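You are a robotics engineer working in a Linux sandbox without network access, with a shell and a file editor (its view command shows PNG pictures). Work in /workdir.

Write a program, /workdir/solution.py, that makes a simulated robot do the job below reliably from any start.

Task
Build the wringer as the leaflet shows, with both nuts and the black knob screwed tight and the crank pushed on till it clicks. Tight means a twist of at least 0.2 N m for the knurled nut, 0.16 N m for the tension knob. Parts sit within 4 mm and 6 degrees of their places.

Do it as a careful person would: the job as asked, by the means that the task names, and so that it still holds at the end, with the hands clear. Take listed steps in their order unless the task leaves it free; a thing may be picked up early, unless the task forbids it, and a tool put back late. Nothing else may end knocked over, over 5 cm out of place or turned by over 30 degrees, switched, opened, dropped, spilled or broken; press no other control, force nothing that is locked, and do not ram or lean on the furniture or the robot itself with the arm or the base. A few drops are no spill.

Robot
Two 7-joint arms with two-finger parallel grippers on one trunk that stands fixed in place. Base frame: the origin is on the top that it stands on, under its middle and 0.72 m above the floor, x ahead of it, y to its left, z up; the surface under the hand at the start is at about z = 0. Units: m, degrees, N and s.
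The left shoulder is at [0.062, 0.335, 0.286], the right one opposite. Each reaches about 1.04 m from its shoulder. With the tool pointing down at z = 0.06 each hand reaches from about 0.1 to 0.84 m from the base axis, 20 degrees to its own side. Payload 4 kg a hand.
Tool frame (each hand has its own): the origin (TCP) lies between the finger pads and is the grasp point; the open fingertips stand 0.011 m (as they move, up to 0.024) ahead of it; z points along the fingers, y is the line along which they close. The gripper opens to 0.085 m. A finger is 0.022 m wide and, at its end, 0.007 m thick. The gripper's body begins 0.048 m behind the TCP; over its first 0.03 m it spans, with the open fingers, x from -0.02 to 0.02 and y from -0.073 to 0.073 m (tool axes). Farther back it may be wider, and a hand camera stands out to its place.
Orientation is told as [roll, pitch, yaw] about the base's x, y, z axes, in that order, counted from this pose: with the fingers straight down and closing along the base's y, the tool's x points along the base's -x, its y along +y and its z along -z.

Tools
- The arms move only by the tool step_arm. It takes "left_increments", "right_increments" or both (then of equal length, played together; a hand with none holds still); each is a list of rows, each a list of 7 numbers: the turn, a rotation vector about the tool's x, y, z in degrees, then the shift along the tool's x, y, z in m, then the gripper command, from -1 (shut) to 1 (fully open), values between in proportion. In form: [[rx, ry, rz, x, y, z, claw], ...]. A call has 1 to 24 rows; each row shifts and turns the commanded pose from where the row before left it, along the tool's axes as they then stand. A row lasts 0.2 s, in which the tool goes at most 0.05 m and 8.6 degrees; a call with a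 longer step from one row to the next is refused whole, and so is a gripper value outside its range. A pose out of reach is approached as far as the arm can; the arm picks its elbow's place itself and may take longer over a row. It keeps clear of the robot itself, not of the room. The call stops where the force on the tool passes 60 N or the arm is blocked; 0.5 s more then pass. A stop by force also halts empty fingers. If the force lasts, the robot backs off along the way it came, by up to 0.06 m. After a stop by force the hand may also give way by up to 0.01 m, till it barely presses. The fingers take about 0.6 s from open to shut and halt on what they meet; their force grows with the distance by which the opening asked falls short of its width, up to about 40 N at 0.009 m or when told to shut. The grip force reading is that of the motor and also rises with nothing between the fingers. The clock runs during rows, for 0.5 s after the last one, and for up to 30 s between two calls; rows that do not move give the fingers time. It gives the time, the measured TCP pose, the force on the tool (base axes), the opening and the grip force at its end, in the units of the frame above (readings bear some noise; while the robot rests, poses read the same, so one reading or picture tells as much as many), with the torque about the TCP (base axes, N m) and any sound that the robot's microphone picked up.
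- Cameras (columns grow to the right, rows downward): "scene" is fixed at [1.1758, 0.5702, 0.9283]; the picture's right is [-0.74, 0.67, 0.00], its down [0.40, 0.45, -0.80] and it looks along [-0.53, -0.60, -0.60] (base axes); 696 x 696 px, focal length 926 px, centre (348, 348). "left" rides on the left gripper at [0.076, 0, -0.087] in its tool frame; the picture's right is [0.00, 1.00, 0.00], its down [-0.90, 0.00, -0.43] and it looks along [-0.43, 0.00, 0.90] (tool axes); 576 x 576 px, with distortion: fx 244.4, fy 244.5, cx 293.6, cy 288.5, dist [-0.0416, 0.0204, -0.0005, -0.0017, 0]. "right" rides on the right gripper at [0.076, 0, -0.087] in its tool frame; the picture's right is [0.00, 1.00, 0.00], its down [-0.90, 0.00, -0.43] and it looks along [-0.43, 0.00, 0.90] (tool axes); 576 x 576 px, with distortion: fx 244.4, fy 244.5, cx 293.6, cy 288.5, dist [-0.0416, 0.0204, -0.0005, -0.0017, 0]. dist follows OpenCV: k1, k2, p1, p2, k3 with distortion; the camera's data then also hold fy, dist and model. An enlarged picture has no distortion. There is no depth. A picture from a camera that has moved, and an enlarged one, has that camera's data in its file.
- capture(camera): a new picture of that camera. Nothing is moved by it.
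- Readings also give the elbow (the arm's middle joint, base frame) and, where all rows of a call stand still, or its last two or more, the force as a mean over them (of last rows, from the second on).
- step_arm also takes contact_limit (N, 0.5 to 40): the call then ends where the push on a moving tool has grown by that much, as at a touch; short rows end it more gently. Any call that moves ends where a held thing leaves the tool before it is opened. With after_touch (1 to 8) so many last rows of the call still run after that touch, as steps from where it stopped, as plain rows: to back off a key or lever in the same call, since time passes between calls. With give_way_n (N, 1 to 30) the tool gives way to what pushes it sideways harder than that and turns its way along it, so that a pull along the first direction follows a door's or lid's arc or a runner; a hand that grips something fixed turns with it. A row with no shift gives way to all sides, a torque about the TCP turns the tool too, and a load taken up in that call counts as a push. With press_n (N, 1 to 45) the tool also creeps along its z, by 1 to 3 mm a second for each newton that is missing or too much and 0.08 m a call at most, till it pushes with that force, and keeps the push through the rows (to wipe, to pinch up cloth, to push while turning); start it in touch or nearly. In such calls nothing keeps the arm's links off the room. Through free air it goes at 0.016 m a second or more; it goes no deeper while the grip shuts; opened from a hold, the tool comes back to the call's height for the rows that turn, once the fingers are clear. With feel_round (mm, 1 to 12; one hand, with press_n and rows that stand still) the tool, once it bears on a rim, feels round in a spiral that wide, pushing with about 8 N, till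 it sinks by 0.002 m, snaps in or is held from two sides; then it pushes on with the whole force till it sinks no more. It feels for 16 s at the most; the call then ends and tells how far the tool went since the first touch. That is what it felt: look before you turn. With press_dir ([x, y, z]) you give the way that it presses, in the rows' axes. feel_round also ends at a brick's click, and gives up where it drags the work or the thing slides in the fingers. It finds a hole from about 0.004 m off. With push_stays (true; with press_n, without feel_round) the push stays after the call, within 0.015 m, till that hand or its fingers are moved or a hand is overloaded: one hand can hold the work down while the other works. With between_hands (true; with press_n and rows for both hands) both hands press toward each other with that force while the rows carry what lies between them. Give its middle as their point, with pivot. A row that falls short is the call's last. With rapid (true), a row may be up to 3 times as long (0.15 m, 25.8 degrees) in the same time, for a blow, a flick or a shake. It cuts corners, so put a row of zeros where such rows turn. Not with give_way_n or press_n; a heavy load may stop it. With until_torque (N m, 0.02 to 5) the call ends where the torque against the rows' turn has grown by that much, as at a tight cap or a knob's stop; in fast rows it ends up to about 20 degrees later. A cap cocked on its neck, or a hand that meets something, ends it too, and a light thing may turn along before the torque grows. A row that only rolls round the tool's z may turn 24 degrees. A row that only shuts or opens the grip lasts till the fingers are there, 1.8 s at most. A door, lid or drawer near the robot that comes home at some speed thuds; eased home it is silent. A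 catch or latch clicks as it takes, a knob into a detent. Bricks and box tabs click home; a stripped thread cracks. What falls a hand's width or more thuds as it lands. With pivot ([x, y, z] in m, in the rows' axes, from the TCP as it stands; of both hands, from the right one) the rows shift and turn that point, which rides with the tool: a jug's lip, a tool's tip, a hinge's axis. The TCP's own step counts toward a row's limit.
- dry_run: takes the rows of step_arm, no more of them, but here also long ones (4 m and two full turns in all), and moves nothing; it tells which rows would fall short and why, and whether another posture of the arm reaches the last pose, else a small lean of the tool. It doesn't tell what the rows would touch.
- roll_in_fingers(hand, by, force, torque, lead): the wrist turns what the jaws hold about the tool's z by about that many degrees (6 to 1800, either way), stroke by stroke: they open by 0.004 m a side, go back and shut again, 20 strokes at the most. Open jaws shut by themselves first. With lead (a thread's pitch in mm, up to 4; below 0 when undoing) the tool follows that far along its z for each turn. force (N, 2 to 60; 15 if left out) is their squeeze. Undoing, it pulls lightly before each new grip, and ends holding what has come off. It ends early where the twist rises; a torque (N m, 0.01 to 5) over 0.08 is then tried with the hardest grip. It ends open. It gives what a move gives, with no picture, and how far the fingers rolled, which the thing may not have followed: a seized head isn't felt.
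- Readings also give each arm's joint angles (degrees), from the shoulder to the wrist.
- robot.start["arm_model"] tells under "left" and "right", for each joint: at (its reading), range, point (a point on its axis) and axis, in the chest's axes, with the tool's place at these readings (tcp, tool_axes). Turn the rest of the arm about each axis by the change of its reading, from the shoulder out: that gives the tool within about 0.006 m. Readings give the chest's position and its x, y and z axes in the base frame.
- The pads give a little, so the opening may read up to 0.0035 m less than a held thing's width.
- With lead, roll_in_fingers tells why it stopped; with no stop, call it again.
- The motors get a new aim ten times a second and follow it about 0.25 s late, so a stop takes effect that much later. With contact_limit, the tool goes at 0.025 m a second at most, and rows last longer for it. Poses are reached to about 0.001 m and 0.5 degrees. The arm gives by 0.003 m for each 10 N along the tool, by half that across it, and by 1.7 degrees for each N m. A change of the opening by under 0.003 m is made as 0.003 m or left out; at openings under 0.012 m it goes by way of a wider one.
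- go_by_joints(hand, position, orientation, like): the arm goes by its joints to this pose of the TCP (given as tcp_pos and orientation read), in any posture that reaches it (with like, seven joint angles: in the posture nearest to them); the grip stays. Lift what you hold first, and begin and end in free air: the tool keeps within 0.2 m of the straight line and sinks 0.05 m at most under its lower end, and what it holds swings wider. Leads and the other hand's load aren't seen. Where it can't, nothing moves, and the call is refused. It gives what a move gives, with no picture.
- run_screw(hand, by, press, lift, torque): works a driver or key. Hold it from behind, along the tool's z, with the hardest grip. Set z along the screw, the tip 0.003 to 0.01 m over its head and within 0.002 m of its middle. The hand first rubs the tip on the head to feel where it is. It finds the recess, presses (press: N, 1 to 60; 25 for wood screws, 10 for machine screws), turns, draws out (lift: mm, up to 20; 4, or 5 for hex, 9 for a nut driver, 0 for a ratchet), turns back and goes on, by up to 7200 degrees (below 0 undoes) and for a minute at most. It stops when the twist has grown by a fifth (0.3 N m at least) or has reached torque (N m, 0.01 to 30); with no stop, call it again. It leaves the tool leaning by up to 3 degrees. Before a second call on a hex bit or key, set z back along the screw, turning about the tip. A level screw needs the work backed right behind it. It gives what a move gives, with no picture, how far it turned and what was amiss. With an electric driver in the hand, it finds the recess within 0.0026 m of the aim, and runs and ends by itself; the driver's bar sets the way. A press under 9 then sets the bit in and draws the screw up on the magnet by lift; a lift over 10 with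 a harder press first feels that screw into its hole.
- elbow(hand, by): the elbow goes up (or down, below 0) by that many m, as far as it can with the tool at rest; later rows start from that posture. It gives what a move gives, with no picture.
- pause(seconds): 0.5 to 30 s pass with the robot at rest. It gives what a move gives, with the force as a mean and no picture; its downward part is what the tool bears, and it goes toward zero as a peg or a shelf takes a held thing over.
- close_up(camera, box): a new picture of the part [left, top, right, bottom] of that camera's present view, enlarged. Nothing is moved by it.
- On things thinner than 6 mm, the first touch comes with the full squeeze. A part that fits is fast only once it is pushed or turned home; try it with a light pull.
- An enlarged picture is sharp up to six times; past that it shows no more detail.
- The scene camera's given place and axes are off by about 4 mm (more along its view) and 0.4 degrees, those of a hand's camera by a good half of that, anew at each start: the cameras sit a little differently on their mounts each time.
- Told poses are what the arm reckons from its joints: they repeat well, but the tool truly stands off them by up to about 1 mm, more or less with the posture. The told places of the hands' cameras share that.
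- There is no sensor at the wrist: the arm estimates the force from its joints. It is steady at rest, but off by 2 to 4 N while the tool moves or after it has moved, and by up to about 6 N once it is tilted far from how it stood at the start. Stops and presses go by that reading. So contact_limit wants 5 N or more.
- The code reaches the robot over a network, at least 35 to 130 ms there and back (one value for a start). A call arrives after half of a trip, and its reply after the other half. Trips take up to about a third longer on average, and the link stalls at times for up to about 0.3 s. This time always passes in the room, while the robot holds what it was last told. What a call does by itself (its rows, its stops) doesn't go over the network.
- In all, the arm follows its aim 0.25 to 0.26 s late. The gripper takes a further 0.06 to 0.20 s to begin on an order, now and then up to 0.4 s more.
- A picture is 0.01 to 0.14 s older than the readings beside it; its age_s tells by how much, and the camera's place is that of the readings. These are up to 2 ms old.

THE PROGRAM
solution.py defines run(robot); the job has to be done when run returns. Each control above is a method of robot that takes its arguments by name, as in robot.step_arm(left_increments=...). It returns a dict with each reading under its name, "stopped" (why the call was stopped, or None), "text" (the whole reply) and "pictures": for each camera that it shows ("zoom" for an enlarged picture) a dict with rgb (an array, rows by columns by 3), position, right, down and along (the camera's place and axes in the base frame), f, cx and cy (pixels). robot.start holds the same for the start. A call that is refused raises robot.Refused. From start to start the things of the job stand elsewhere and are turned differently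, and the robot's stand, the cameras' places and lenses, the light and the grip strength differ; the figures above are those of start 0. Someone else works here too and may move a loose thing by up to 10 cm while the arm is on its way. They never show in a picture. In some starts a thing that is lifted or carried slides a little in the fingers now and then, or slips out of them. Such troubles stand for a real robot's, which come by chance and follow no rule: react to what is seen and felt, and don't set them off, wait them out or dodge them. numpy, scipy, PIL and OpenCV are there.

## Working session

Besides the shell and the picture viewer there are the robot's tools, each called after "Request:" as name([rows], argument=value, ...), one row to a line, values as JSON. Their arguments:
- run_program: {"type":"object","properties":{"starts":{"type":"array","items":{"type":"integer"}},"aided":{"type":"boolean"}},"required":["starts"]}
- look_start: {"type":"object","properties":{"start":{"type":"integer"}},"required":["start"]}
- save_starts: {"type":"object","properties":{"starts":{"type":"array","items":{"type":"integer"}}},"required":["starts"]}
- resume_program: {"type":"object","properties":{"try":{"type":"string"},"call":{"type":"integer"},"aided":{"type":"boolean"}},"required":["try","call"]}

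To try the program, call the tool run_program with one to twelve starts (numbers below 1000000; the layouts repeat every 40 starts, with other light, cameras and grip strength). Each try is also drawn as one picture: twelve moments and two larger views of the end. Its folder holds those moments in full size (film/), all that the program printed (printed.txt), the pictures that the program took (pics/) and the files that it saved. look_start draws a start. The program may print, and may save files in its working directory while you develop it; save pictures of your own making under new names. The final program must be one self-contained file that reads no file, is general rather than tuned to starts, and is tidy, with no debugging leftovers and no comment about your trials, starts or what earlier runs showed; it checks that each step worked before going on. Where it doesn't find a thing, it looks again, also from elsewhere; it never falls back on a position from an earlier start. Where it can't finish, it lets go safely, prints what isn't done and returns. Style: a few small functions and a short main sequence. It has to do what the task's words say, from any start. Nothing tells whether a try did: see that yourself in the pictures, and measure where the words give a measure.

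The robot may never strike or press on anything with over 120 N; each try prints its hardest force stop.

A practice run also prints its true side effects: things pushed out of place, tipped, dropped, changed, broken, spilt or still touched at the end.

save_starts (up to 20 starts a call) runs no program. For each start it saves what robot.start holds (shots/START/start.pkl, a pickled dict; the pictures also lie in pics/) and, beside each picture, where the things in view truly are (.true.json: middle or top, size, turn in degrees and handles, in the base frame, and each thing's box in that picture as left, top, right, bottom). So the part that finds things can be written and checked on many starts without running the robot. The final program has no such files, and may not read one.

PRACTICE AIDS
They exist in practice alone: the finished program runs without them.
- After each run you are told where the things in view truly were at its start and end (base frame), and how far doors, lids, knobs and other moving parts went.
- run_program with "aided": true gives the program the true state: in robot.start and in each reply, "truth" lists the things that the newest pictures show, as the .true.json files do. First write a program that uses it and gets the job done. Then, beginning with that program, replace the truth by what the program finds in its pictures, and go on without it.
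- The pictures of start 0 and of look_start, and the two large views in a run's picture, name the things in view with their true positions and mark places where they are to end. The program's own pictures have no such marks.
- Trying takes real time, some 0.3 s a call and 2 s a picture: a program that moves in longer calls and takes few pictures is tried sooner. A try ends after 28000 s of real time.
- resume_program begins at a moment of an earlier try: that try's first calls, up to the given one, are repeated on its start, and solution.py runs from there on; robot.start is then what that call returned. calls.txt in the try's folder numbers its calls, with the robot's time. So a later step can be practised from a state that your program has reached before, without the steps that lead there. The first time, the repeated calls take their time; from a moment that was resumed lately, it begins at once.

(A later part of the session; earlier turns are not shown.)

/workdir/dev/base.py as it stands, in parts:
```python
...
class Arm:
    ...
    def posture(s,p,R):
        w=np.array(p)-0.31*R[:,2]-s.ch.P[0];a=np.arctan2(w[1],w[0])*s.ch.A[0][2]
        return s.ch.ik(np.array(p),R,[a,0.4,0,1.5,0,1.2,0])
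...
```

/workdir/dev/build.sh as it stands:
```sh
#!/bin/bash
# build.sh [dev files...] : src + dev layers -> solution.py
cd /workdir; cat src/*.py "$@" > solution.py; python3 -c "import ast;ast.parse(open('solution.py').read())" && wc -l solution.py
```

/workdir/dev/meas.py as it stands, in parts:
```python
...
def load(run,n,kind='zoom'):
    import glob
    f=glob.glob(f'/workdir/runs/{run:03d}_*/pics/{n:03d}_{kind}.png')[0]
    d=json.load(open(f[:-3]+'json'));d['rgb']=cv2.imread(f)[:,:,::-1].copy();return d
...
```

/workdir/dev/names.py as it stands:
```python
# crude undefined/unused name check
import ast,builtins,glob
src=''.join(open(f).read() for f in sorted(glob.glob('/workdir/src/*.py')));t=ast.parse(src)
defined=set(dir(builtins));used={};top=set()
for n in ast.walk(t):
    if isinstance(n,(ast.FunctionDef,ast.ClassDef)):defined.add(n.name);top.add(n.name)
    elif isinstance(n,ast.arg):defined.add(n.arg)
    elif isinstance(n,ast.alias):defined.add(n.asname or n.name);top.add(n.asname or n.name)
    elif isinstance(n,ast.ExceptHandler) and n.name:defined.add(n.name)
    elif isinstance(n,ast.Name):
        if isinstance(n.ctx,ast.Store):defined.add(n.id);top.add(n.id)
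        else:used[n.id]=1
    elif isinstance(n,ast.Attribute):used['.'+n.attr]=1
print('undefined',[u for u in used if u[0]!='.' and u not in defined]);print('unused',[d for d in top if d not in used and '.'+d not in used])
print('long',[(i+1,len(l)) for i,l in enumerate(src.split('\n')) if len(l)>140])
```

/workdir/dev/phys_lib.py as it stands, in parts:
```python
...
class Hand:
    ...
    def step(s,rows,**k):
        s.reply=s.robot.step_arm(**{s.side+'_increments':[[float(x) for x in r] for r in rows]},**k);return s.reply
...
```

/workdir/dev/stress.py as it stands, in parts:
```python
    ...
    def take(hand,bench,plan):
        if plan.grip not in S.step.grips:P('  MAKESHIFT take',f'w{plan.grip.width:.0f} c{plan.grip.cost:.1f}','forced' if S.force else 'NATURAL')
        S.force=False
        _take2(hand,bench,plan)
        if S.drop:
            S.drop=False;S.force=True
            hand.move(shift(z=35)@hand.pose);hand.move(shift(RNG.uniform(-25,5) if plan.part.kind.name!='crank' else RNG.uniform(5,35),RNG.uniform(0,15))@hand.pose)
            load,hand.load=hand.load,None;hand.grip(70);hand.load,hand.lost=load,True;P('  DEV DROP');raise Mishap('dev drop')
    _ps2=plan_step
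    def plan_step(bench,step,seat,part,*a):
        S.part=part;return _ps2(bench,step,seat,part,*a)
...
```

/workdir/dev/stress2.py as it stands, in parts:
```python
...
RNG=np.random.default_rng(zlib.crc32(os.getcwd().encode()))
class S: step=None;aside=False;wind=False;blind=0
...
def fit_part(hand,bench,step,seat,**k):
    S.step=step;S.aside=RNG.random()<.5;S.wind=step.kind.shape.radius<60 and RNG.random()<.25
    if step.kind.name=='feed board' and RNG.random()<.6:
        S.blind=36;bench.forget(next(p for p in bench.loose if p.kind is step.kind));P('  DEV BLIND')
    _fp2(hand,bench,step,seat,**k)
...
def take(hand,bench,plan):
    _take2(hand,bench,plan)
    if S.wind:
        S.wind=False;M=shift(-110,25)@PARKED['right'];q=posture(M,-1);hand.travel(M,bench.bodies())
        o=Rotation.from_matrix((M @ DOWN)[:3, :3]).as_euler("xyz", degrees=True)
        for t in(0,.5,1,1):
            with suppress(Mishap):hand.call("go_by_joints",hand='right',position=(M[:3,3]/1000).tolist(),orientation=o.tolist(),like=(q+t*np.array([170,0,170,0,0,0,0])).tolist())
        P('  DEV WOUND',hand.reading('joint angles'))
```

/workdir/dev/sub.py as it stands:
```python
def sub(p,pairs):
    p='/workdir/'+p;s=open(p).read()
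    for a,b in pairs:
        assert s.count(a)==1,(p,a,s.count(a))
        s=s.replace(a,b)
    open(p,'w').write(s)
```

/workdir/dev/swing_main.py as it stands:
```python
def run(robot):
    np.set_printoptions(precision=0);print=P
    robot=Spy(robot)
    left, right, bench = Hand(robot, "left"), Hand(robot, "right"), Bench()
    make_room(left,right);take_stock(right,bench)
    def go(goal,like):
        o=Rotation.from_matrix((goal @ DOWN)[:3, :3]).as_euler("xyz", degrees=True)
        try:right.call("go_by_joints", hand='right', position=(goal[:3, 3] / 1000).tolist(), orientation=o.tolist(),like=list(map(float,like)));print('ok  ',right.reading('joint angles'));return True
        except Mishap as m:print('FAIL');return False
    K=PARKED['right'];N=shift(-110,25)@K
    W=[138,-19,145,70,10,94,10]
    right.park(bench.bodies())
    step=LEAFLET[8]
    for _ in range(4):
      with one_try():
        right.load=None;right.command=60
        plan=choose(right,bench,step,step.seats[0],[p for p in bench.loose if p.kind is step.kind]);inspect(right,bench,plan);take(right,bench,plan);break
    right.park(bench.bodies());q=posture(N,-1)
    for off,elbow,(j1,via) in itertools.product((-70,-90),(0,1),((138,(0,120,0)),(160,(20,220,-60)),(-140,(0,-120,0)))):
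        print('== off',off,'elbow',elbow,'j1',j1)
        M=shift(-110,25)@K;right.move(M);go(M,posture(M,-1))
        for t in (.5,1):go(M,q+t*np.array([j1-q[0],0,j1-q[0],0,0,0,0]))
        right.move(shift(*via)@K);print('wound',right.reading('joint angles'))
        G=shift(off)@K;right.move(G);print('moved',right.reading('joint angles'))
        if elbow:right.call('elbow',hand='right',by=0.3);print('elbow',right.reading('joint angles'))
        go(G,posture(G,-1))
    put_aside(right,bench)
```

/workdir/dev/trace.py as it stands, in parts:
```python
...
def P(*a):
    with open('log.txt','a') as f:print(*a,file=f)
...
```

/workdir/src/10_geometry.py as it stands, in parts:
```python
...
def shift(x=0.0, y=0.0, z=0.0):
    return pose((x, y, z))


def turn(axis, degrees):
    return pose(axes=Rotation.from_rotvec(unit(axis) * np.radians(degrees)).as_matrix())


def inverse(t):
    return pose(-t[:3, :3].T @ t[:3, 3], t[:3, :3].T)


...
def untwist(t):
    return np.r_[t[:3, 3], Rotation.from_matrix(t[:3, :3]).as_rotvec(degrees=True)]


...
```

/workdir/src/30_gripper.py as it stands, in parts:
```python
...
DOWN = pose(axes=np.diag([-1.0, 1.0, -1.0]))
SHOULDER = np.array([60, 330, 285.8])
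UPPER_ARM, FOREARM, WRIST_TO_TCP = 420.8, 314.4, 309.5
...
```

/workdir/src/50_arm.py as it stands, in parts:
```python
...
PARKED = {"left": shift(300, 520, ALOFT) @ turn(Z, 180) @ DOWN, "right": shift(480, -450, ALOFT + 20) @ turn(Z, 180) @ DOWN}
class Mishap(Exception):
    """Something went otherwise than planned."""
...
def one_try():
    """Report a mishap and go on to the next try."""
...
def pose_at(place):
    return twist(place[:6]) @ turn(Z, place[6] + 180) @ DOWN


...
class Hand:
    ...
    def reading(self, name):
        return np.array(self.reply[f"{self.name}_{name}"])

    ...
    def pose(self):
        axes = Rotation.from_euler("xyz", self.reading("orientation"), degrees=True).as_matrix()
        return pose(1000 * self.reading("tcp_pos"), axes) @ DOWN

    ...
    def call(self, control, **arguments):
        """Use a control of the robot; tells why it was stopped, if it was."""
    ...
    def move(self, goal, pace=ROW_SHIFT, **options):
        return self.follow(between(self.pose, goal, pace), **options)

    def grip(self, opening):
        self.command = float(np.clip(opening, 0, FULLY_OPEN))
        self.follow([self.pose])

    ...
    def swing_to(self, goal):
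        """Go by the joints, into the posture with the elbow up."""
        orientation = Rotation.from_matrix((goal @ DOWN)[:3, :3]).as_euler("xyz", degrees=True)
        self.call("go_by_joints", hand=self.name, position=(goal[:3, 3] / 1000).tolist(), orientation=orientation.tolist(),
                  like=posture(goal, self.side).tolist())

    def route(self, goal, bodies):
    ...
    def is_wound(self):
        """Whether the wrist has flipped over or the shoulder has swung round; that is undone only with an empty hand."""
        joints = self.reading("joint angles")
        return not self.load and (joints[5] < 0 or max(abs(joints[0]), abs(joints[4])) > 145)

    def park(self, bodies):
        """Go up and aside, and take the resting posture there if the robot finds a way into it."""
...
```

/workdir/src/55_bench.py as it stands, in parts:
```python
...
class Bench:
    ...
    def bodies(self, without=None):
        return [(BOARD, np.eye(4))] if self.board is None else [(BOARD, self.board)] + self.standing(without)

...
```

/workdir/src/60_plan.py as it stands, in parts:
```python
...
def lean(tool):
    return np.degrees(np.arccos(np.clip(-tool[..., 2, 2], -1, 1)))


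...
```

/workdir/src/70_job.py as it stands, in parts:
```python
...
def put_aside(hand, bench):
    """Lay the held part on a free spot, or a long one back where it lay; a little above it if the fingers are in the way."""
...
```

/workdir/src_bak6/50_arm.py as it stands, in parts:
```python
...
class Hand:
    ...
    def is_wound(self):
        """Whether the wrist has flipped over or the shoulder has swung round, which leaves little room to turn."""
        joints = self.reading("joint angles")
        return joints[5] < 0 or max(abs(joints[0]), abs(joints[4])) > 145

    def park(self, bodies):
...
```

```bash
cd /workdir; awk '/== STEP 2/{f=1} f' runs/031_start38005/log.txt | grep -v '^   look\|shaken\|track_frame' | sed -E "s/ F\[[^]]*\]//; s/\{'right_increments': //; s/'contact_limit'/cl/; s/right hand out of reach, approached as far as the arm can/OOR/" | cut -c1-210 | awk 'NR<=70'
```

```text
== STEP 2 fork call 198 wall 577 cpu 76
  choose (1.1s) fork cost 6.4 seats True w 22 open 31 lean 5/5 part [ 439.2 -104.1    9. ] [-0.  -0.   7.3] goal [ -0. 125.  79.] [0. 0. 0.]
   [199] 334.3 step_ r [16] p[444.3 -43.6 189. ] o[0.1, -5.1, -173.0] w46.1 j[ 45  32  15  86 -11  68 -20]   
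   [201] 339.4 step_ r [22] p[ 446.5 -103.3  154.7] o[0.0, -5.0, -172.9] w46.1 j[ 39  31  16  95 -11  60 -12]   
  inspect (1.1s) [ 440.  -103.6    9.6] [-0.   0.   7.2] err[-0.  -0.6  0.6] tilt 0.0/0
  choose (1.2s) fork cost 4.9 seats True w 22 open 31 lean 5/5 part [ 440.  -103.6    9.6] [-0.   0.   7.2] goal [ -0. 125.  79.] [0. 0. 0.]
   [203] 342.9 step_ r [1] p[ 448.5 -103.2  155. ] o[0.0, -4.9, -172.4] w31.3 j[ 39  32  16  95 -11  60 -12]   
   [204] 346.0 step_ r 6, cl: 8} p[ 442.3 -103.1   97.2] o[0.0, -5.0, -172.9] w31.3 j[ 40  36  16  99 -14  51 -10]   
   [205] 347.3 step_ r 4, cl: 8} p[ 441.5 -103.3   85.2] o[0.0, -5.0, -173.0] w31.3 j[ 39  37  15 100 -14  49 -10]   
   [206] 348.5 step_ r [1] p[ 441.6 -103.3   85.3] o[0.0, -5.0, -172.9] w22.0 j[ 39  37  15 100 -14  49 -10]   
   [207] 349.6 step_ r [3] p[ 442.3 -103.   110.4] o[0.0, -5.0, -172.9] w22.0 j[ 40  35  16  99 -13  53 -11]   
   [208] 353.6 step_ r [17] p[ 370.3 -425.5  399.6] o[0.0, 0.0, -179.7] w22.0 j[14  1 32 89  0 90 18]   
   [209] 355.9 go_by r {} p[ 370.3 -425.4  399.7] o[0.0, 0.0, -179.7] w22.0 j[14  1 32 89  0 90 18]   
   [210] 358.9 go_by r {} p[ 370.5 -425.3  399.8] o[-0.1, 0.0, 179.8] w22.0 j[-11   1   7  88   0  91  17]   
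   [211] 366.5 go_by r {} p[ 370.1 -424.7  400.3] o[0.1, 0.3, 179.8] w22.0 j[ 84   2 106  90  -2  90  22]   
   [212] 369.8 go_by r {} p[ 370.1 -424.9  400.4] o[0.1, 0.2, 179.9] w22.0 j[ 96   1 117  90  -1  90  21]   
  DEV WOUND [ 95.7   0.9 117.   89.7  -0.7  90.4  21.2]
  take (0.1s) held-vs-plan [ 0.2 -0.   0. ] [-0.  -0.  -0.1]
   [213] 372.8 step_ r [12] p[ 398.8 -155.6  296.4] o[0.0, -5.0, -179.8] w22.0 j[157 -24 114  94  19  81 -46]   
  sight (0.2s) held change (tool axes) [-0.2  0.   0.4] [ 0.2 -0.1 -0. ] seated [ 400.4 -155.6  155.2] [179.8   4.9  -0.3] err[-0.1 -0.6  0.3] tilt 0.2/0
  deliver MISHAP: dev aside
   [215] 375.7 step_ r [17] p[400.8 -44.5 298.5] o[-0.2, -4.0, -153.9] w22.0 j[175 -43  97  82  40  94 -49]   OOR: row 8 (row 8: joint 1 at its end (1 is at the shoulder); short by 0.009 m and 2.0 degrees)
   [216] 376.6 elbow r [0.3] p[400.7 -44.4 298.1] o[-0.2, -4.0, -153.9] w22.0 j[175 -43  97  82  40  94 -49]   OOR: row 1
   [217] 377.7 step_ r [11] p[401.7 -42.2 296.6] o[-0.2, -4.0, -154.0] w22.0 j[176 -44  97  82  40  94 -49]   OOR: row 3 (row 3: joint 1 at its end (1 is at the shoulder); short by 0.034 m and 6.0 degrees)
   [218] 378.6 elbow r [0.3] p[401.6 -42.3 296.8] o[-0.2, -4.0, -153.9] w22.0 j[176 -44  97  82  40  94 -49]   OOR: row 1
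   [219] 382.3 step_ r [16] p[ 481.7 -450.6  397. ] o[-0.2, -0.2, -179.6] w22.0 j[120 -41  86  71  43 108 -20]   
   [220] 386.1 step_ r [21] p[426.  -54.8 312.1] o[1.1, -2.7, -137.5] w22.0 j[175 -44  95  79  44  98 -31]   OOR: row 12 (row 12: joint 1 at its end (1 is at the shoulder); short by 0.003 m and 0.0 degrees)
   [221] 387.1 elbow r [0.3] p[426.  -54.9 312.2] o[1.1, -2.7, -137.5] w22.0 j[175 -43  97  79  43  97 -30]   OOR: row 1
  deliver MISHAP: the right arm fell short
  put_aside MISHAP: the right arm fell short
   [222] 388.4 step_ r [13] p[426.5 -52.9 310.6] o[0.9, -2.7, -138.3] w22.0 j[175 -45  94  79  45  98 -33]   OOR: row 3 (row 3: joint 1 at its end (1 is at the shoulder); short by 0.028 m and 5.0 degrees)
   [223] 389.3 elbow r [0.3] p[426.6 -52.9 310.8] o[1.0, -2.6, -138.3] w22.0 j[175 -45  94  79  45  98 -33]   OOR: row 1
   [224] 390.4 step_ r [13] p[427.8 -51.4 309.5] o[1.0, -2.6, -138.8] w22.0 j[176 -46  94  78  45  98 -33]   OOR: row 3 (row 3: joint 1 at its end (1 is at the shoulder); short by 0.029 m and 6.0 degrees)
   [225] 391.3 elbow r [0.3] p[427.8 -51.4 309.6] o[1.0, -2.6, -138.8] w22.0 j[176 -46  94  78  45  98 -33]   OOR: row 1
   [226] 395.6 step_ r [15] p[ 478.1 -449.9  397.3] o[-0.4, 0.0, 179.6] w22.0 j[119 -40  85  72  42 107 -20]   
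   [227] 399.2 step_ r [21] p[420.3 -37.4 278. ] o[-0.1, -3.9, 179.6] w22.0 j[175 -47  96  82  43  92 -75]   OOR: row 13 (row 13: joint 1 at its end (1 is at the shoulder); short by 0.027 m and 0.0 degrees)
   [228] 400.0 elbow r [0.3] p[420.3 -37.5 278.3] o[-0.1, -3.9, 179.6] w22.0 j[175 -47  96  82  43  92 -75]   OOR: row 1
  deliver MISHAP: the right arm fell short
  put_aside MISHAP: the right arm fell short
   [229] 401.4 step_ r [23] p[421.3 -36.  277.2] o[-0.5, -3.6, -178.9] w22.0 j[175 -47  96  82  43  92 -74]   OOR: row 3 (row 3: joint 1 at its end (1 is at the shoulder); short by 0.008 m and 6.0 degrees)
   [230] 402.2 elbow r [0.3] p[421.4 -35.9 277.6] o[-0.5, -3.6, -178.9] w22.0 j[175 -47  96  82  43  92 -74]   OOR: row 1
   [231] 403.4 step_ r [23] p[421.9 -34.5 276.3] o[-0.9, -3.2, -177.4] w22.0 j[175 -48  96  82  44  91 -73]   OOR: row 3 (row 3: joint 1 at its end (1 is at the shoulder); short by 0.008 m and 6.0 degrees)
   [232] 404.3 elbow r [0.3] p[421.8 -34.5 276.5] o[-0.9, -3.2, -177.4] w22.0 j[175 -48  96  82  44  91 -73]   OOR: row 1
   [233] 407.8 step_ r [15] p[ 481.2 -449.3  401.7] o[0.1, 0.1, -179.9] w22.0 j[120 -40  86  70  42 107 -20]   
   [234] 411.7 step_ r [23] p[420.8 -50.  306. ] o[2.0, -2.8, -92.9] w22.0 j[175 -44  94  82  46  95  10]   OOR: row 15 (row 15: joint 1 at its end (1 is at the shoulder); short by 0.036 m and 6.0 degrees)
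   [235] 412.5 elbow r [0.3] p[420.9 -50.2 306. ] o[2.0, -2.8, -92.9] w22.0 j[175 -44  94  82  46  95  10]   OOR: row 1
  deliver MISHAP: the right arm fell short
  put_aside MISHAP: the right arm fell short
   [236] 413.9 step_ r [24] p[421.3 -47.5 302.8] o[2.3, -2.3, -97.1] w22.0 j[176 -47  89  83  50  98   3]   OOR: row 3 (row 3: joint 1 at its end (1 is at the shoulder); short by 0.005 m and 3.0 degrees)
   [237] 415.0 elbow r [0.3] p[421.3 -47.3 303. ] o[2.2, -2.2, -97.1] w22.0 j[175 -42  96  83  45  93   7]   OOR: row 1
   [238] 416.2 step_ r [24] p[422.1 -45.5 301.6] o[2.1, -1.6, -100.0] w22.0 j[175 -42  97  83  44  92   5]   OOR: row 3 (row 3: joint 1 at its end (1 is at the shoulder); short by 0.007 m and 4.0 degrees)
   [239] 417.0 elbow r [0.3] p[422.  -45.4 301.7] o[2.1, -1.6, -100.0] w22.0 j[175 -42  97  83  44  92   5]   OOR: row 1
   [240] 421.0 step_ r [17] p[ 477.7 -449.9  400.2] o[0.0, 0.2, 179.8] w22.0 j[119 -33  98  71  33 101 -12]   
   [241] 425.1 step_ r [21] p[418.  -16.2 278.9] o[-0.9, -3.9, 131.9] w22.0 j[ 175  -47   94   83   45   88 -126]   OOR: row 14 (row 14: joint 1 at its end (1 is at the shoulder); short by 0.028 m and 2.0 degre
   [242] 426.0 elbow r [0.3] p[417.9 -16.1 278.9] o[-0.9, -3.9, 131.9] w22.0 j[ 175  -47   94   83   45   88 -126]   OOR: row 1
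  deliver MISHAP: the right arm fell short
  put_aside MISHAP: the right arm fell short
   [243] 427.6 step_ r [24] p[418.9 -13.3 275.7] o[-2.2, -3.5, 140.4] w22.0 j[ 175  -49   92   84   47   89 -119]   OOR: row 4 (row 4: joint 1 at its end (1 is at the shoulder); short by 0.004 m and 4.0 degrees
   [244] 428.5 elbow r [0.3] p[419.  -13.1 276.1] o[-2.2, -3.5, 140.5] w22.0 j[ 175  -48   94   84   46   88 -118]   OOR: row 1
   [245] 429.7 step_ r [24] p[420.9 -12.5 274.9] o[-2.6, -3.5, 143.5] w22.0 j[ 175  -48   93   84   46   88 -115]   OOR: row 3 (row 3: joint 1 at its end (1 is at the shoulder); short by 0.004 m and 4.0 degrees
   [246] 430.6 elbow r [0.3] p[420.8 -12.5 275. ] o[-2.6, -3.5, 143.5] w22.0 j[ 175  -48   94   84   45   87 -114]   OOR: row 1
   [247] 434.6 step_ r [17] p[ 480.9 -449.5  400.7] o[-0.1, 0.0, -179.8] w22.0 j[123 -50  70  70  54 118 -30]   
   [248] 439.5 step_ r [24] p[417.1 -28.1 279.1] o[3.0, -2.6, -41.3] w22.0 j[175 -46  92  88  50  89  56]   OOR: row 21 (row 21: joint 1 at its end (1 is at the shoulder); short by 0.016 m and 4.0 degrees)
   [249] 440.5 elbow r [0.3] p[416.8 -28.2 279.8] o[2.9, -2.7, -41.3] w22.0 j[175 -45  94  88  48  88  58]   OOR: row 1
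  deliver MISHAP: the right arm fell short
  put_aside MISHAP: the right arm fell short
   [250] 442.0 step_ r [21] p[417.5 -27.5 279.1] o[2.9, -2.7, -42.3] w22.0 j[176 -45  94  88  48  88  57]   OOR: row 3 (row 3: joint 1 at its end (1 is at the shoulder); short by 0.01 m and 6.0 degrees)
   [251] 442.9 elbow r [0.3] p[417.5 -27.6 279.1] o[2.9, -2.7, -42.3] w22.0 j[176 -45  94  88  48  88  57]   OOR: row 1
   [252] 444.0 step_ r [21] p[418.1 -26.5 278.8] o[3.3, -2.4, -44.0] w22.0 j[175 -44  94  88  48  87  55]   OOR: row 3 (row 3: joint 1 at its end (1 is at the shoulder); short by 0.009 m and 6.0 degrees)
   [253] 444.9 elbow r [0.3] p[418.5 -26.6 278.7] o[3.3, -2.4, -44.0] w22.0 j[175 -44  94  88  48  87  55]   OOR: row 1
```

```bash
cd /workdir && n=$(grep -n -m1 'fell short' runs/031_start41022/log.txt | cut -d: -f1); sed -n "$((n-16)),$((n+10))p" runs/031_start41022/log.txt | grep -v '^   look\|shaken\|track_frame' | sed -E "s/ F\[[^]]*\]//; s/\{'right_increments': //; s/'contact_limit'/cl/; s/right hand out of reach, approached as far as the arm can/OOR/" | cut -c1-210; grep 'choose\|fell short' runs/031_start41022/log.txt | grep -B1 -A1 'fell short' | cut -c1-130
```

```text
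   [180] 314.1 go_by r {} p[ 370.  -424.6  400.5] o[0.1, 0.3, -179.9] w22.1 j[104   0 125  90   0  90  21]   
  DEV WOUND [104.3   0.5 125.3  89.7  -0.4  90.3  21.1]
  take (0.1s) held-vs-plan [-0.8 -0.3  0.9] [-0.2  0.  -0.1]
   [181] 316.7 step_ r [10] p[ 351.8 -255.7  297.4] o[-0.3, -5.2, 179.5] w22.1 j[126  -7 109 106   5  76 -19]   
  sight (0.1s) held change (tool axes) [ 0.   0.1 -0. ] [ 0.8  0.3 -0. ] seated [ 352.6 -255.1  155.6] [179.4   5.3  -0.4] err[-0.  -0.4 -0.1] tilt 0.9/1
  deliver MISHAP: dev aside
   [183] 321.1 step_ r [18] p[402.4 -47.2 168.5] o[0.3, -4.8, -155.7] w22.1 j[175 -60  93  96  56  87 -64]   OOR: row 14 (row 14: joint 1 at its end (1 is at the shoulder); short by 0.03 m and 3.0 degrees)
   [184] 322.0 elbow r [0.3] p[402.5 -47.3 168.4] o[0.4, -4.8, -155.7] w22.1 j[175 -59  95  96  55  86 -63]   OOR: row 1
   [185] 323.2 step_ r [7] p[402.9 -46.  166.2] o[0.3, -4.8, -155.8] w22.1 j[175 -62  91  96  58  89 -66]   OOR: row 3 (row 3: joint 1 at its end (1 is at the shoulder); short by 0.034 m and 3.0 degrees)
   [186] 324.2 elbow r [0.3] p[403.  -46.2 166.1] o[0.3, -4.8, -155.7] w22.1 j[175 -59  95  96  55  85 -63]   OOR: row 1
   [187] 328.1 step_ r [17] p[ 481.5 -449.7  399.5] o[-0.1, -0.2, -179.9] w22.1 j[120 -41  86  70  43 108 -20]   
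   [188] 332.3 step_ r [19] p[421.  -48.8 172.6] o[0.9, -4.9, -153.4] w22.1 j[176 -62  92  92  58  90 -60]   OOR: row 15 (row 15: joint 1 at its end (1 is at the shoulder); short by 0.035 m and 2.0 degrees)
   [189] 333.2 elbow r [0.3] p[421.  -48.9 172.9] o[0.8, -4.8, -153.4] w22.1 j[176 -60  95  92  56  88 -58]   OOR: row 1
  deliver MISHAP: the right arm fell short
  put_aside MISHAP: the right arm fell short
   [190] 334.6 step_ r [9] p[420.3 -46.9 169.3] o[0.4, -4.6, -154.8] w22.1 j[175 -63  91  93  59  91 -62]   OOR: row 3 (row 3: joint 1 at its end (1 is at the shoulder); short by 0.015 m and 5.0 degrees)
   [191] 335.6 elbow r [0.3] p[420.4 -46.9 169.1] o[0.4, -4.6, -154.8] w22.1 j[175 -60  95  93  56  87 -60]   OOR: row 1
   [192] 336.8 step_ r [9] p[420.6 -44.9 165.9] o[0.4, -4.6, -156.8] w22.1 j[176 -60  95  93  56  86 -62]   OOR: row 3 (row 3: joint 1 at its end (1 is at the shoulder); short by 0.014 m and 5.0 degrees)
   [193] 337.7 elbow r [0.3] p[420.6 -45.  166. ] o[0.4, -4.6, -156.8] w22.1 j[176 -60  95  93  56  86 -62]   OOR: row 1
   [194] 341.6 step_ r [17] p[ 478.6 -451.5  398.6] o[-0.1, 0.2, -180.0] w22.1 j[119 -40  85  71  42 107 -20]   
   [195] 345.6 step_ r [18] p[420.4 -36.1 154.6] o[0.4, -4.8, 179.6] w22.1 j[175 -63  94  93  58  86 -87]   OOR: row 14 (row 14: joint 1 at its end (1 is at the shoulder); short by 0.011 m and 0.0 degrees)
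   [196] 346.5 elbow r [0.3] p[420.2 -36.6 154.8] o[0.4, -4.9, 179.6] w22.1 j[175 -62  95  93  57  85 -86]   OOR: row 1
  deliver MISHAP: the right arm fell short
  put_aside MISHAP: the right arm fell short
  choose (0.2s) fork cost 0.5 seats True w 22 open 39 lean 5/5 part [ 338.6 -180.2    9.2] [  0.    0.  -92.5] goal [  0. 125.  79
  deliver MISHAP: the right arm fell short
  put_aside MISHAP: the right arm fell short
  deliver MISHAP: the right arm fell short
  put_aside MISHAP: the right arm fell short
  deliver MISHAP: the right arm fell short
  put_aside MISHAP: the right arm fell short
  deliver MISHAP: the right arm fell short
  put_aside MISHAP: the right arm fell short
  deliver MISHAP: the right arm fell short
  put_aside MISHAP: the right arm fell short
  deliver MISHAP: the right arm fell short
  put_aside MISHAP: the right arm fell short
  deliver MISHAP: the right arm fell short
  put_aside MISHAP: the right arm fell short
  deliver MISHAP: the right arm fell short
  put_aside MISHAP: the right arm fell short
  deliver MISHAP: the right arm fell short
  put_aside MISHAP: the right arm fell short
  deliver MISHAP: the right arm fell short
  put_aside MISHAP: the right arm fell short
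  choose (0.3s) fork cost 0.5 seats True w 22 open 39 lean 5/5 part [ 339.7 -180.3    9. ] [ 0.1 -0.1 87.6] goal [  0. 125.  79.] 
```

```bash
cd /workdir && python3 - <<'E'
s=open('dev/swing_main.py').read()
a=s.index("    right.park(bench.bodies());q=posture(N,-1)")
s=s[:a]+'''    right.park(bench.bodies());q=posture(N,-1)
    def fk(j,side=-1):
        t=shift(*SHOULDER*(1,side,1))@turn(Z,-side*j[0])@turn(Y,j[1])@shift(z=UPPER_ARM)@turn(Z,side*j[2])@turn(Y,j[3])@shift(z=FOREARM)
        return t@turn(Z,side*j[4])@turn(Y,j[5])@turn(Z,side*j[6]+180)@shift(z=WRIST_TO_TCP)
    for n,(j1,via) in itertools.product((2,3,5),((150,(20,220,-60)),(-184,(0,-120,0)))):
      with one_try():
        print('== n',n,'j1',j1)
        right.move(N)
        for t in (0,.5,.7,.7):go(N,q+t*np.array([j1-q[0],0,j1-q[0],0,0,0,0]))
        right.move(shift(*via)@K);print('wound',right.reading('joint angles'))
        right.move(K);j=right.reading('joint angles');print('moved',j,'fkerr',untwist(inverse(right.pose)@fk(j)))
        for m in np.linspace(j,posture(K,-1),n+1)[1:]:go(fk(m),m);print('tilt',round(lean(fk(m))))
    with one_try():put_aside(right,bench)
'''
open('dev/swing_main.py','w').write(s)
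E
dev/build.sh dev/trace.py dev/swing_main.py
```

```text
1767 solution.py
```

Request:
run_program(starts=[33015], aided=true)

```text
start 33015: the program ran to its end; ended at 266 s after 120 calls; force stops 0; side effects: none; picture: runs/032_start33015/film.png
truly, at the start (base frame, m): drip pan middle [0.316, 0.062, 0.02], turned -7.0 degrees; drive roller middle [0.541, -0.321, 0.03], turned 180.0 degrees; pressure roller middle [0.614, -0.33, 0.03], turned 180.0 degrees; bearing fork middle [0.353, -0.136, 0.039], turned 32.0 degrees; pressure block middle [0.517, -0.072, 0.032], turned 76.0 degrees; rubber buffer middle [0.637, -0.143, 0.017], turned 149.0 degrees; bearing fork middle [0.519, -0.125, 0.039], turned -51.0 degrees; pressure block middle [0.423, -0.126, 0.032], turned -11.0 degrees; rubber buffer middle [0.593, -0.131, 0.017], turned 126.0 degrees; pressure bar middle [0.485, -0.545, 0.021], turned 180.0 degrees; bridge plate middle [0.485, -0.715, 0.024], turned 180.0 degrees; feed board middle [0.485, -0.623, 0.021], turned 180.0 degrees; knurled nut middle [0.486, 0.024, 0.017], turned -116.0 degrees; knurled nut middle [0.55, 0.113, 0.01], turned 164.0 degrees; tension knob middle [0.553, -0.005, 0.036], turned 90.0 degrees; crank middle [0.361, -0.044, 0.049], turned -180.0 degrees
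truly, at the end (base frame, m): drip pan middle [0.316, 0.062, 0.02], turned -7.0 degrees; drive roller middle [0.541, -0.321, 0.03], turned 180.0 degrees; pressure roller middle [0.614, -0.33, 0.03], turned 180.0 degrees; bearing fork middle [0.353, -0.136, 0.039], turned 32.0 degrees; pressure block middle [0.517, -0.072, 0.032], turned 76.0 degrees; rubber buffer middle [0.637, -0.143, 0.017], turned 149.0 degrees; bearing fork middle [0.519, -0.125, 0.039], turned -51.0 degrees; pressure block middle [0.423, -0.126, 0.032], turned -11.0 degrees; rubber buffer middle [0.593, -0.131, 0.017], turned 126.0 degrees; pressure bar middle [0.485, -0.545, 0.021], turned 180.0 degrees; bridge plate middle [0.485, -0.715, 0.024], turned 180.0 degrees; feed board middle [0.485, -0.623, 0.021], turned 180.0 degrees; knurled nut middle [0.476, 0.02, 0.017], turned -115.0 degrees; knurled nut middle [0.55, 0.113, 0.01], turned 164.0 degrees; tension knob middle [0.553, -0.005, 0.036], turned 90.0 degrees; crank middle [0.361, -0.044, 0.049], turned -180.0 degrees
```

```bash
cd /workdir && grep -v '^  ' runs/032_start33015/log.txt | tr -d '.' | tr -s ' ' | tr '\n' ' ' | sed 's/==/\n==/g'
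```

```text
== n 2 j1 150 ok [-15 2 2 88 -0 91 17] ok [-15 2 3 88 -0 91 17] ok [71 -1 89 89 1 91 18] ok [ 84 1 105 90 -1 91 21] wound [151 -29 115 79 26 88 -34] moved [122 -27 110 71 26 98 -6] fkerr [-8 19 5 -0 0 0] ok [50 -7 51 71 15 96 4] tilt 19 ok [-16 17 -0 69 0 94 16] tilt 0 
== n 2 j1 -184 ok [-17 2 -0 88 0 91 17] ok [-86 18 -92 87 18 94 -5] ok [-134 -8 -104 87 -8 92 30] ok [-133 -8 -104 87 -8 92 30] wound [-175 -40 -92 60 -44 110 64] moved [-156 -37 -90 68 -39 108 52] fkerr [-5 15 -8 0 -0 0] ok [-85 -8 -46 67 -18 101 34] tilt 21 ok [-16 17 -0 69 -0 94 16] tilt 0 
== n 3 j1 150 ok [-17 1 -0 88 0 91 17] ok [-17 1 -0 88 0 91 17] ok [ 88 1 109 90 -0 91 21] ok [ 88 1 109 90 -0 91 21] wound [153 -28 118 78 24 88 -33] moved [123 -26 114 70 24 97 -3] fkerr [-8 18 5 0 -0 0] ok [ 70 -13 70 72 16 96 5] tilt 16 ok [39 2 47 70 8 95 10] tilt 16 ok [-16 17 0 69 0 94 16] tilt 0 
== n 3 j1 -184 ok [-17 1 0 88 -0 91 18] ok [-85 18 -91 86 18 94 -5] ok [-133 -7 -104 87 -7 91 29] ok [-133 -7 -104 87 -7 91 29] wound [-176 -42 -90 60 -46 112 64] moved [-156 -38 -87 68 -41 108 54] fkerr [-5 15 -8 -0 0 0] ok [-108 -16 -62 67 -23 103 39] tilt 19 ok [-67 -0 -34 68 -13 99 29] tilt 18 ok [-16 17 -0 69 0 94 16] tilt 0 
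== n 5 j1 150 ok [-18 1 0 88 -0 91 18] ok [-18 1 0 88 -0 91 17] ok [ 93 0 113 90 -0 91 20] ok [ 93 0 113 90 -0 91 20] wound [153 -28 118 78 25 88 -33] moved [123 -26 115 71 24 97 -3] fkerr [-8 18 5 -0 0 -0] ok [ 91 -18 89 72 19 96 2] tilt 12 ok [ 65 -11 65 71 16 96 4] tilt 18 ok [42 -2 46 71 11 95 7] tilt 18 ok [14 8 25 70 5 94 12] tilt 12 ok [-16 17 0 69 0 94 16] tilt 0 
== n 5 j1 -184 ok [-17 1 0 88 -0 91 17] ok [-86 19 -92 87 19 94 -5] ok [-133 -8 -103 87 -8 91 30] ok [-133 -7 -103 87 -7 91 30] wound [-175 -40 -94 60 -43 110 63] moved [-156 -38 -88 68 -41 109 54] fkerr [-5 14 -8 -0 0 -0] ok [-130 -25 -73 67 -30 105 46] tilt 13 ok [-96 -13 -54 67 -20 101 36] tilt 20 ok [-69 -4 -33 68 -15 100 30] tilt 20 ok [-45 6 -19 69 -8 96 24] tilt 13 ok [-16 17 0 69 -0 94 16] tilt 0 
```

```bash
cd /workdir && python3 - <<'E'
exec(open('dev/sub.py').read())
open('src/30_gripper.py','a').write('''

def tool_pose(joints, side):
    """The pose that these joint angles give."""
    elbow = pose(SHOULDER * (1, side, 1)) @ turn(Z, -side * joints[0]) @ turn(Y, joints[1]) @ shift(z=UPPER_ARM)
    wrist = elbow @ turn(Z, side * joints[2]) @ turn(Y, joints[3]) @ shift(z=FOREARM)
    return wrist @ turn(Z, side * joints[4]) @ turn(Y, joints[5]) @ turn(Z, side * joints[6] + 180) @ shift(z=WRIST_TO_TCP)
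''')
sub('src/50_arm.py',[('''        """Go by the joints, into the posture with the elbow up."""
        orientation = Rotation.from_matrix((goal @ DOWN)[:3, :3]).as_euler("xyz", degrees=True)
        self.call("go_by_joints", hand=self.name, position=(goal[:3, 3] / 1000).tolist(), orientation=orientation.tolist(),
                  like=posture(goal, self.side).tolist())
''','''        """Go by the joints into the posture with the elbow up; with a load, the robot only does that in stages."""
        for joints in np.linspace(self.reading("joint angles"), posture(goal, self.side), 4 if self.load else 2)[1:]:
            tool = tool_pose(joints, self.side)
            orientation = Rotation.from_matrix((tool @ DOWN)[:3, :3]).as_euler("xyz", degrees=True)
            self.call("go_by_joints", hand=self.name, position=(tool[:3, 3] / 1000).tolist(), orientation=orientation.tolist(),
                      like=joints.tolist())
'''),('''swung round; that is undone only with an empty hand."""''','''swung round, which leaves little room to turn."""'''),
('''        return not self.load and (joints[5] < 0 or max(abs(joints[0]), abs(joints[4])) > 145)
''','''        return joints[5] < 0 or max(abs(joints[0]), abs(joints[4])) > 145
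''')])
E
cat > /tmp/t.py <<'E'
exec(open('/workdir/dev/lib.py').read())
r=np.random.default_rng(0);m=0;n=0
for i in range(2000):
    side=r.choice((-1,1));t=pose_at(np.r_[r.uniform(200,600),r.uniform(-500,500),r.uniform(0,400),r.uniform(-40,40,2),0,r.uniform(-180,180)]);q=posture(t,side)
    if q is not None:n+=1;m=max(m,np.abs(tool_pose(q,side)-t).max())
print(n,m)
E
OMP_NUM_THREADS=1 python3 /tmp/t.py; grep -h 'DEV DEEP\|DEV BLIND' runs/031_*/log.txt | sort | uniq -c; for f in runs/031_*/log.txt; do awk -v f=$(basename $(dirname $f)) '/^== STEP/{s=$4} /^  put_aside \(/{printf "%s ",s} END{print ""}' $f; done; grep -h -A400 'DEV BLIND' runs/031_*/log.txt | grep 'STOP\|MISHAP' | cut -c1-200 | head; dev/build.sh; python3 dev/names.py
```

```text
954 7.673861546209082e-13
      4   DEV DEEP
drip fork fork block bar nut feed crank 
knob fork fork 
drip fork drive block block buffer bridge feed 
knob fork pressure block block buffer bridge nut 
knob fork block buffer buffer bar bridge nut 
knob block buffer bridge nut knob feed crank 
1693 solution.py
undefined []
unused ['__init__', 'run', '_']
long []
```

```bash
cd /workdir && python3 - <<'E'
exec(open('dev/sub.py').read())
sub('dev/stress2.py',[("S.aside=RNG.random()<.5;S.wind=step.kind.shape.radius<60 and RNG.random()<.25","S.aside=RNG.random()<.25;S.wind=RNG.random()<(.7 if step.kind.name=='fork' else .3);S.drop=step.kind.shape.radius>90 and RNG.random()<.45"),
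("if step.kind.name=='feed board' and RNG.random()<.6:","if step.kind.name=='feed board':"),
("        P('  DEV WOUND',","        hand.move(shift(20,220)@PARKED['right']);P('  DEV WOUND',"),
("    if S.wind:\n","""    if S.drop:
        S.drop=False
        hand.move(shift(z=45)@hand.pose)
        load,hand.load=hand.load,None;hand.grip(85);hand.load,hand.lost=load,True;P('  DEV DROP');raise Mishap('dev drop '+load.kind.name)
    if S.wind:
""")])
E
dev/build.sh dev/trace.py dev/stress2.py dev/full_main.py
```

```text
1825 solution.py
```

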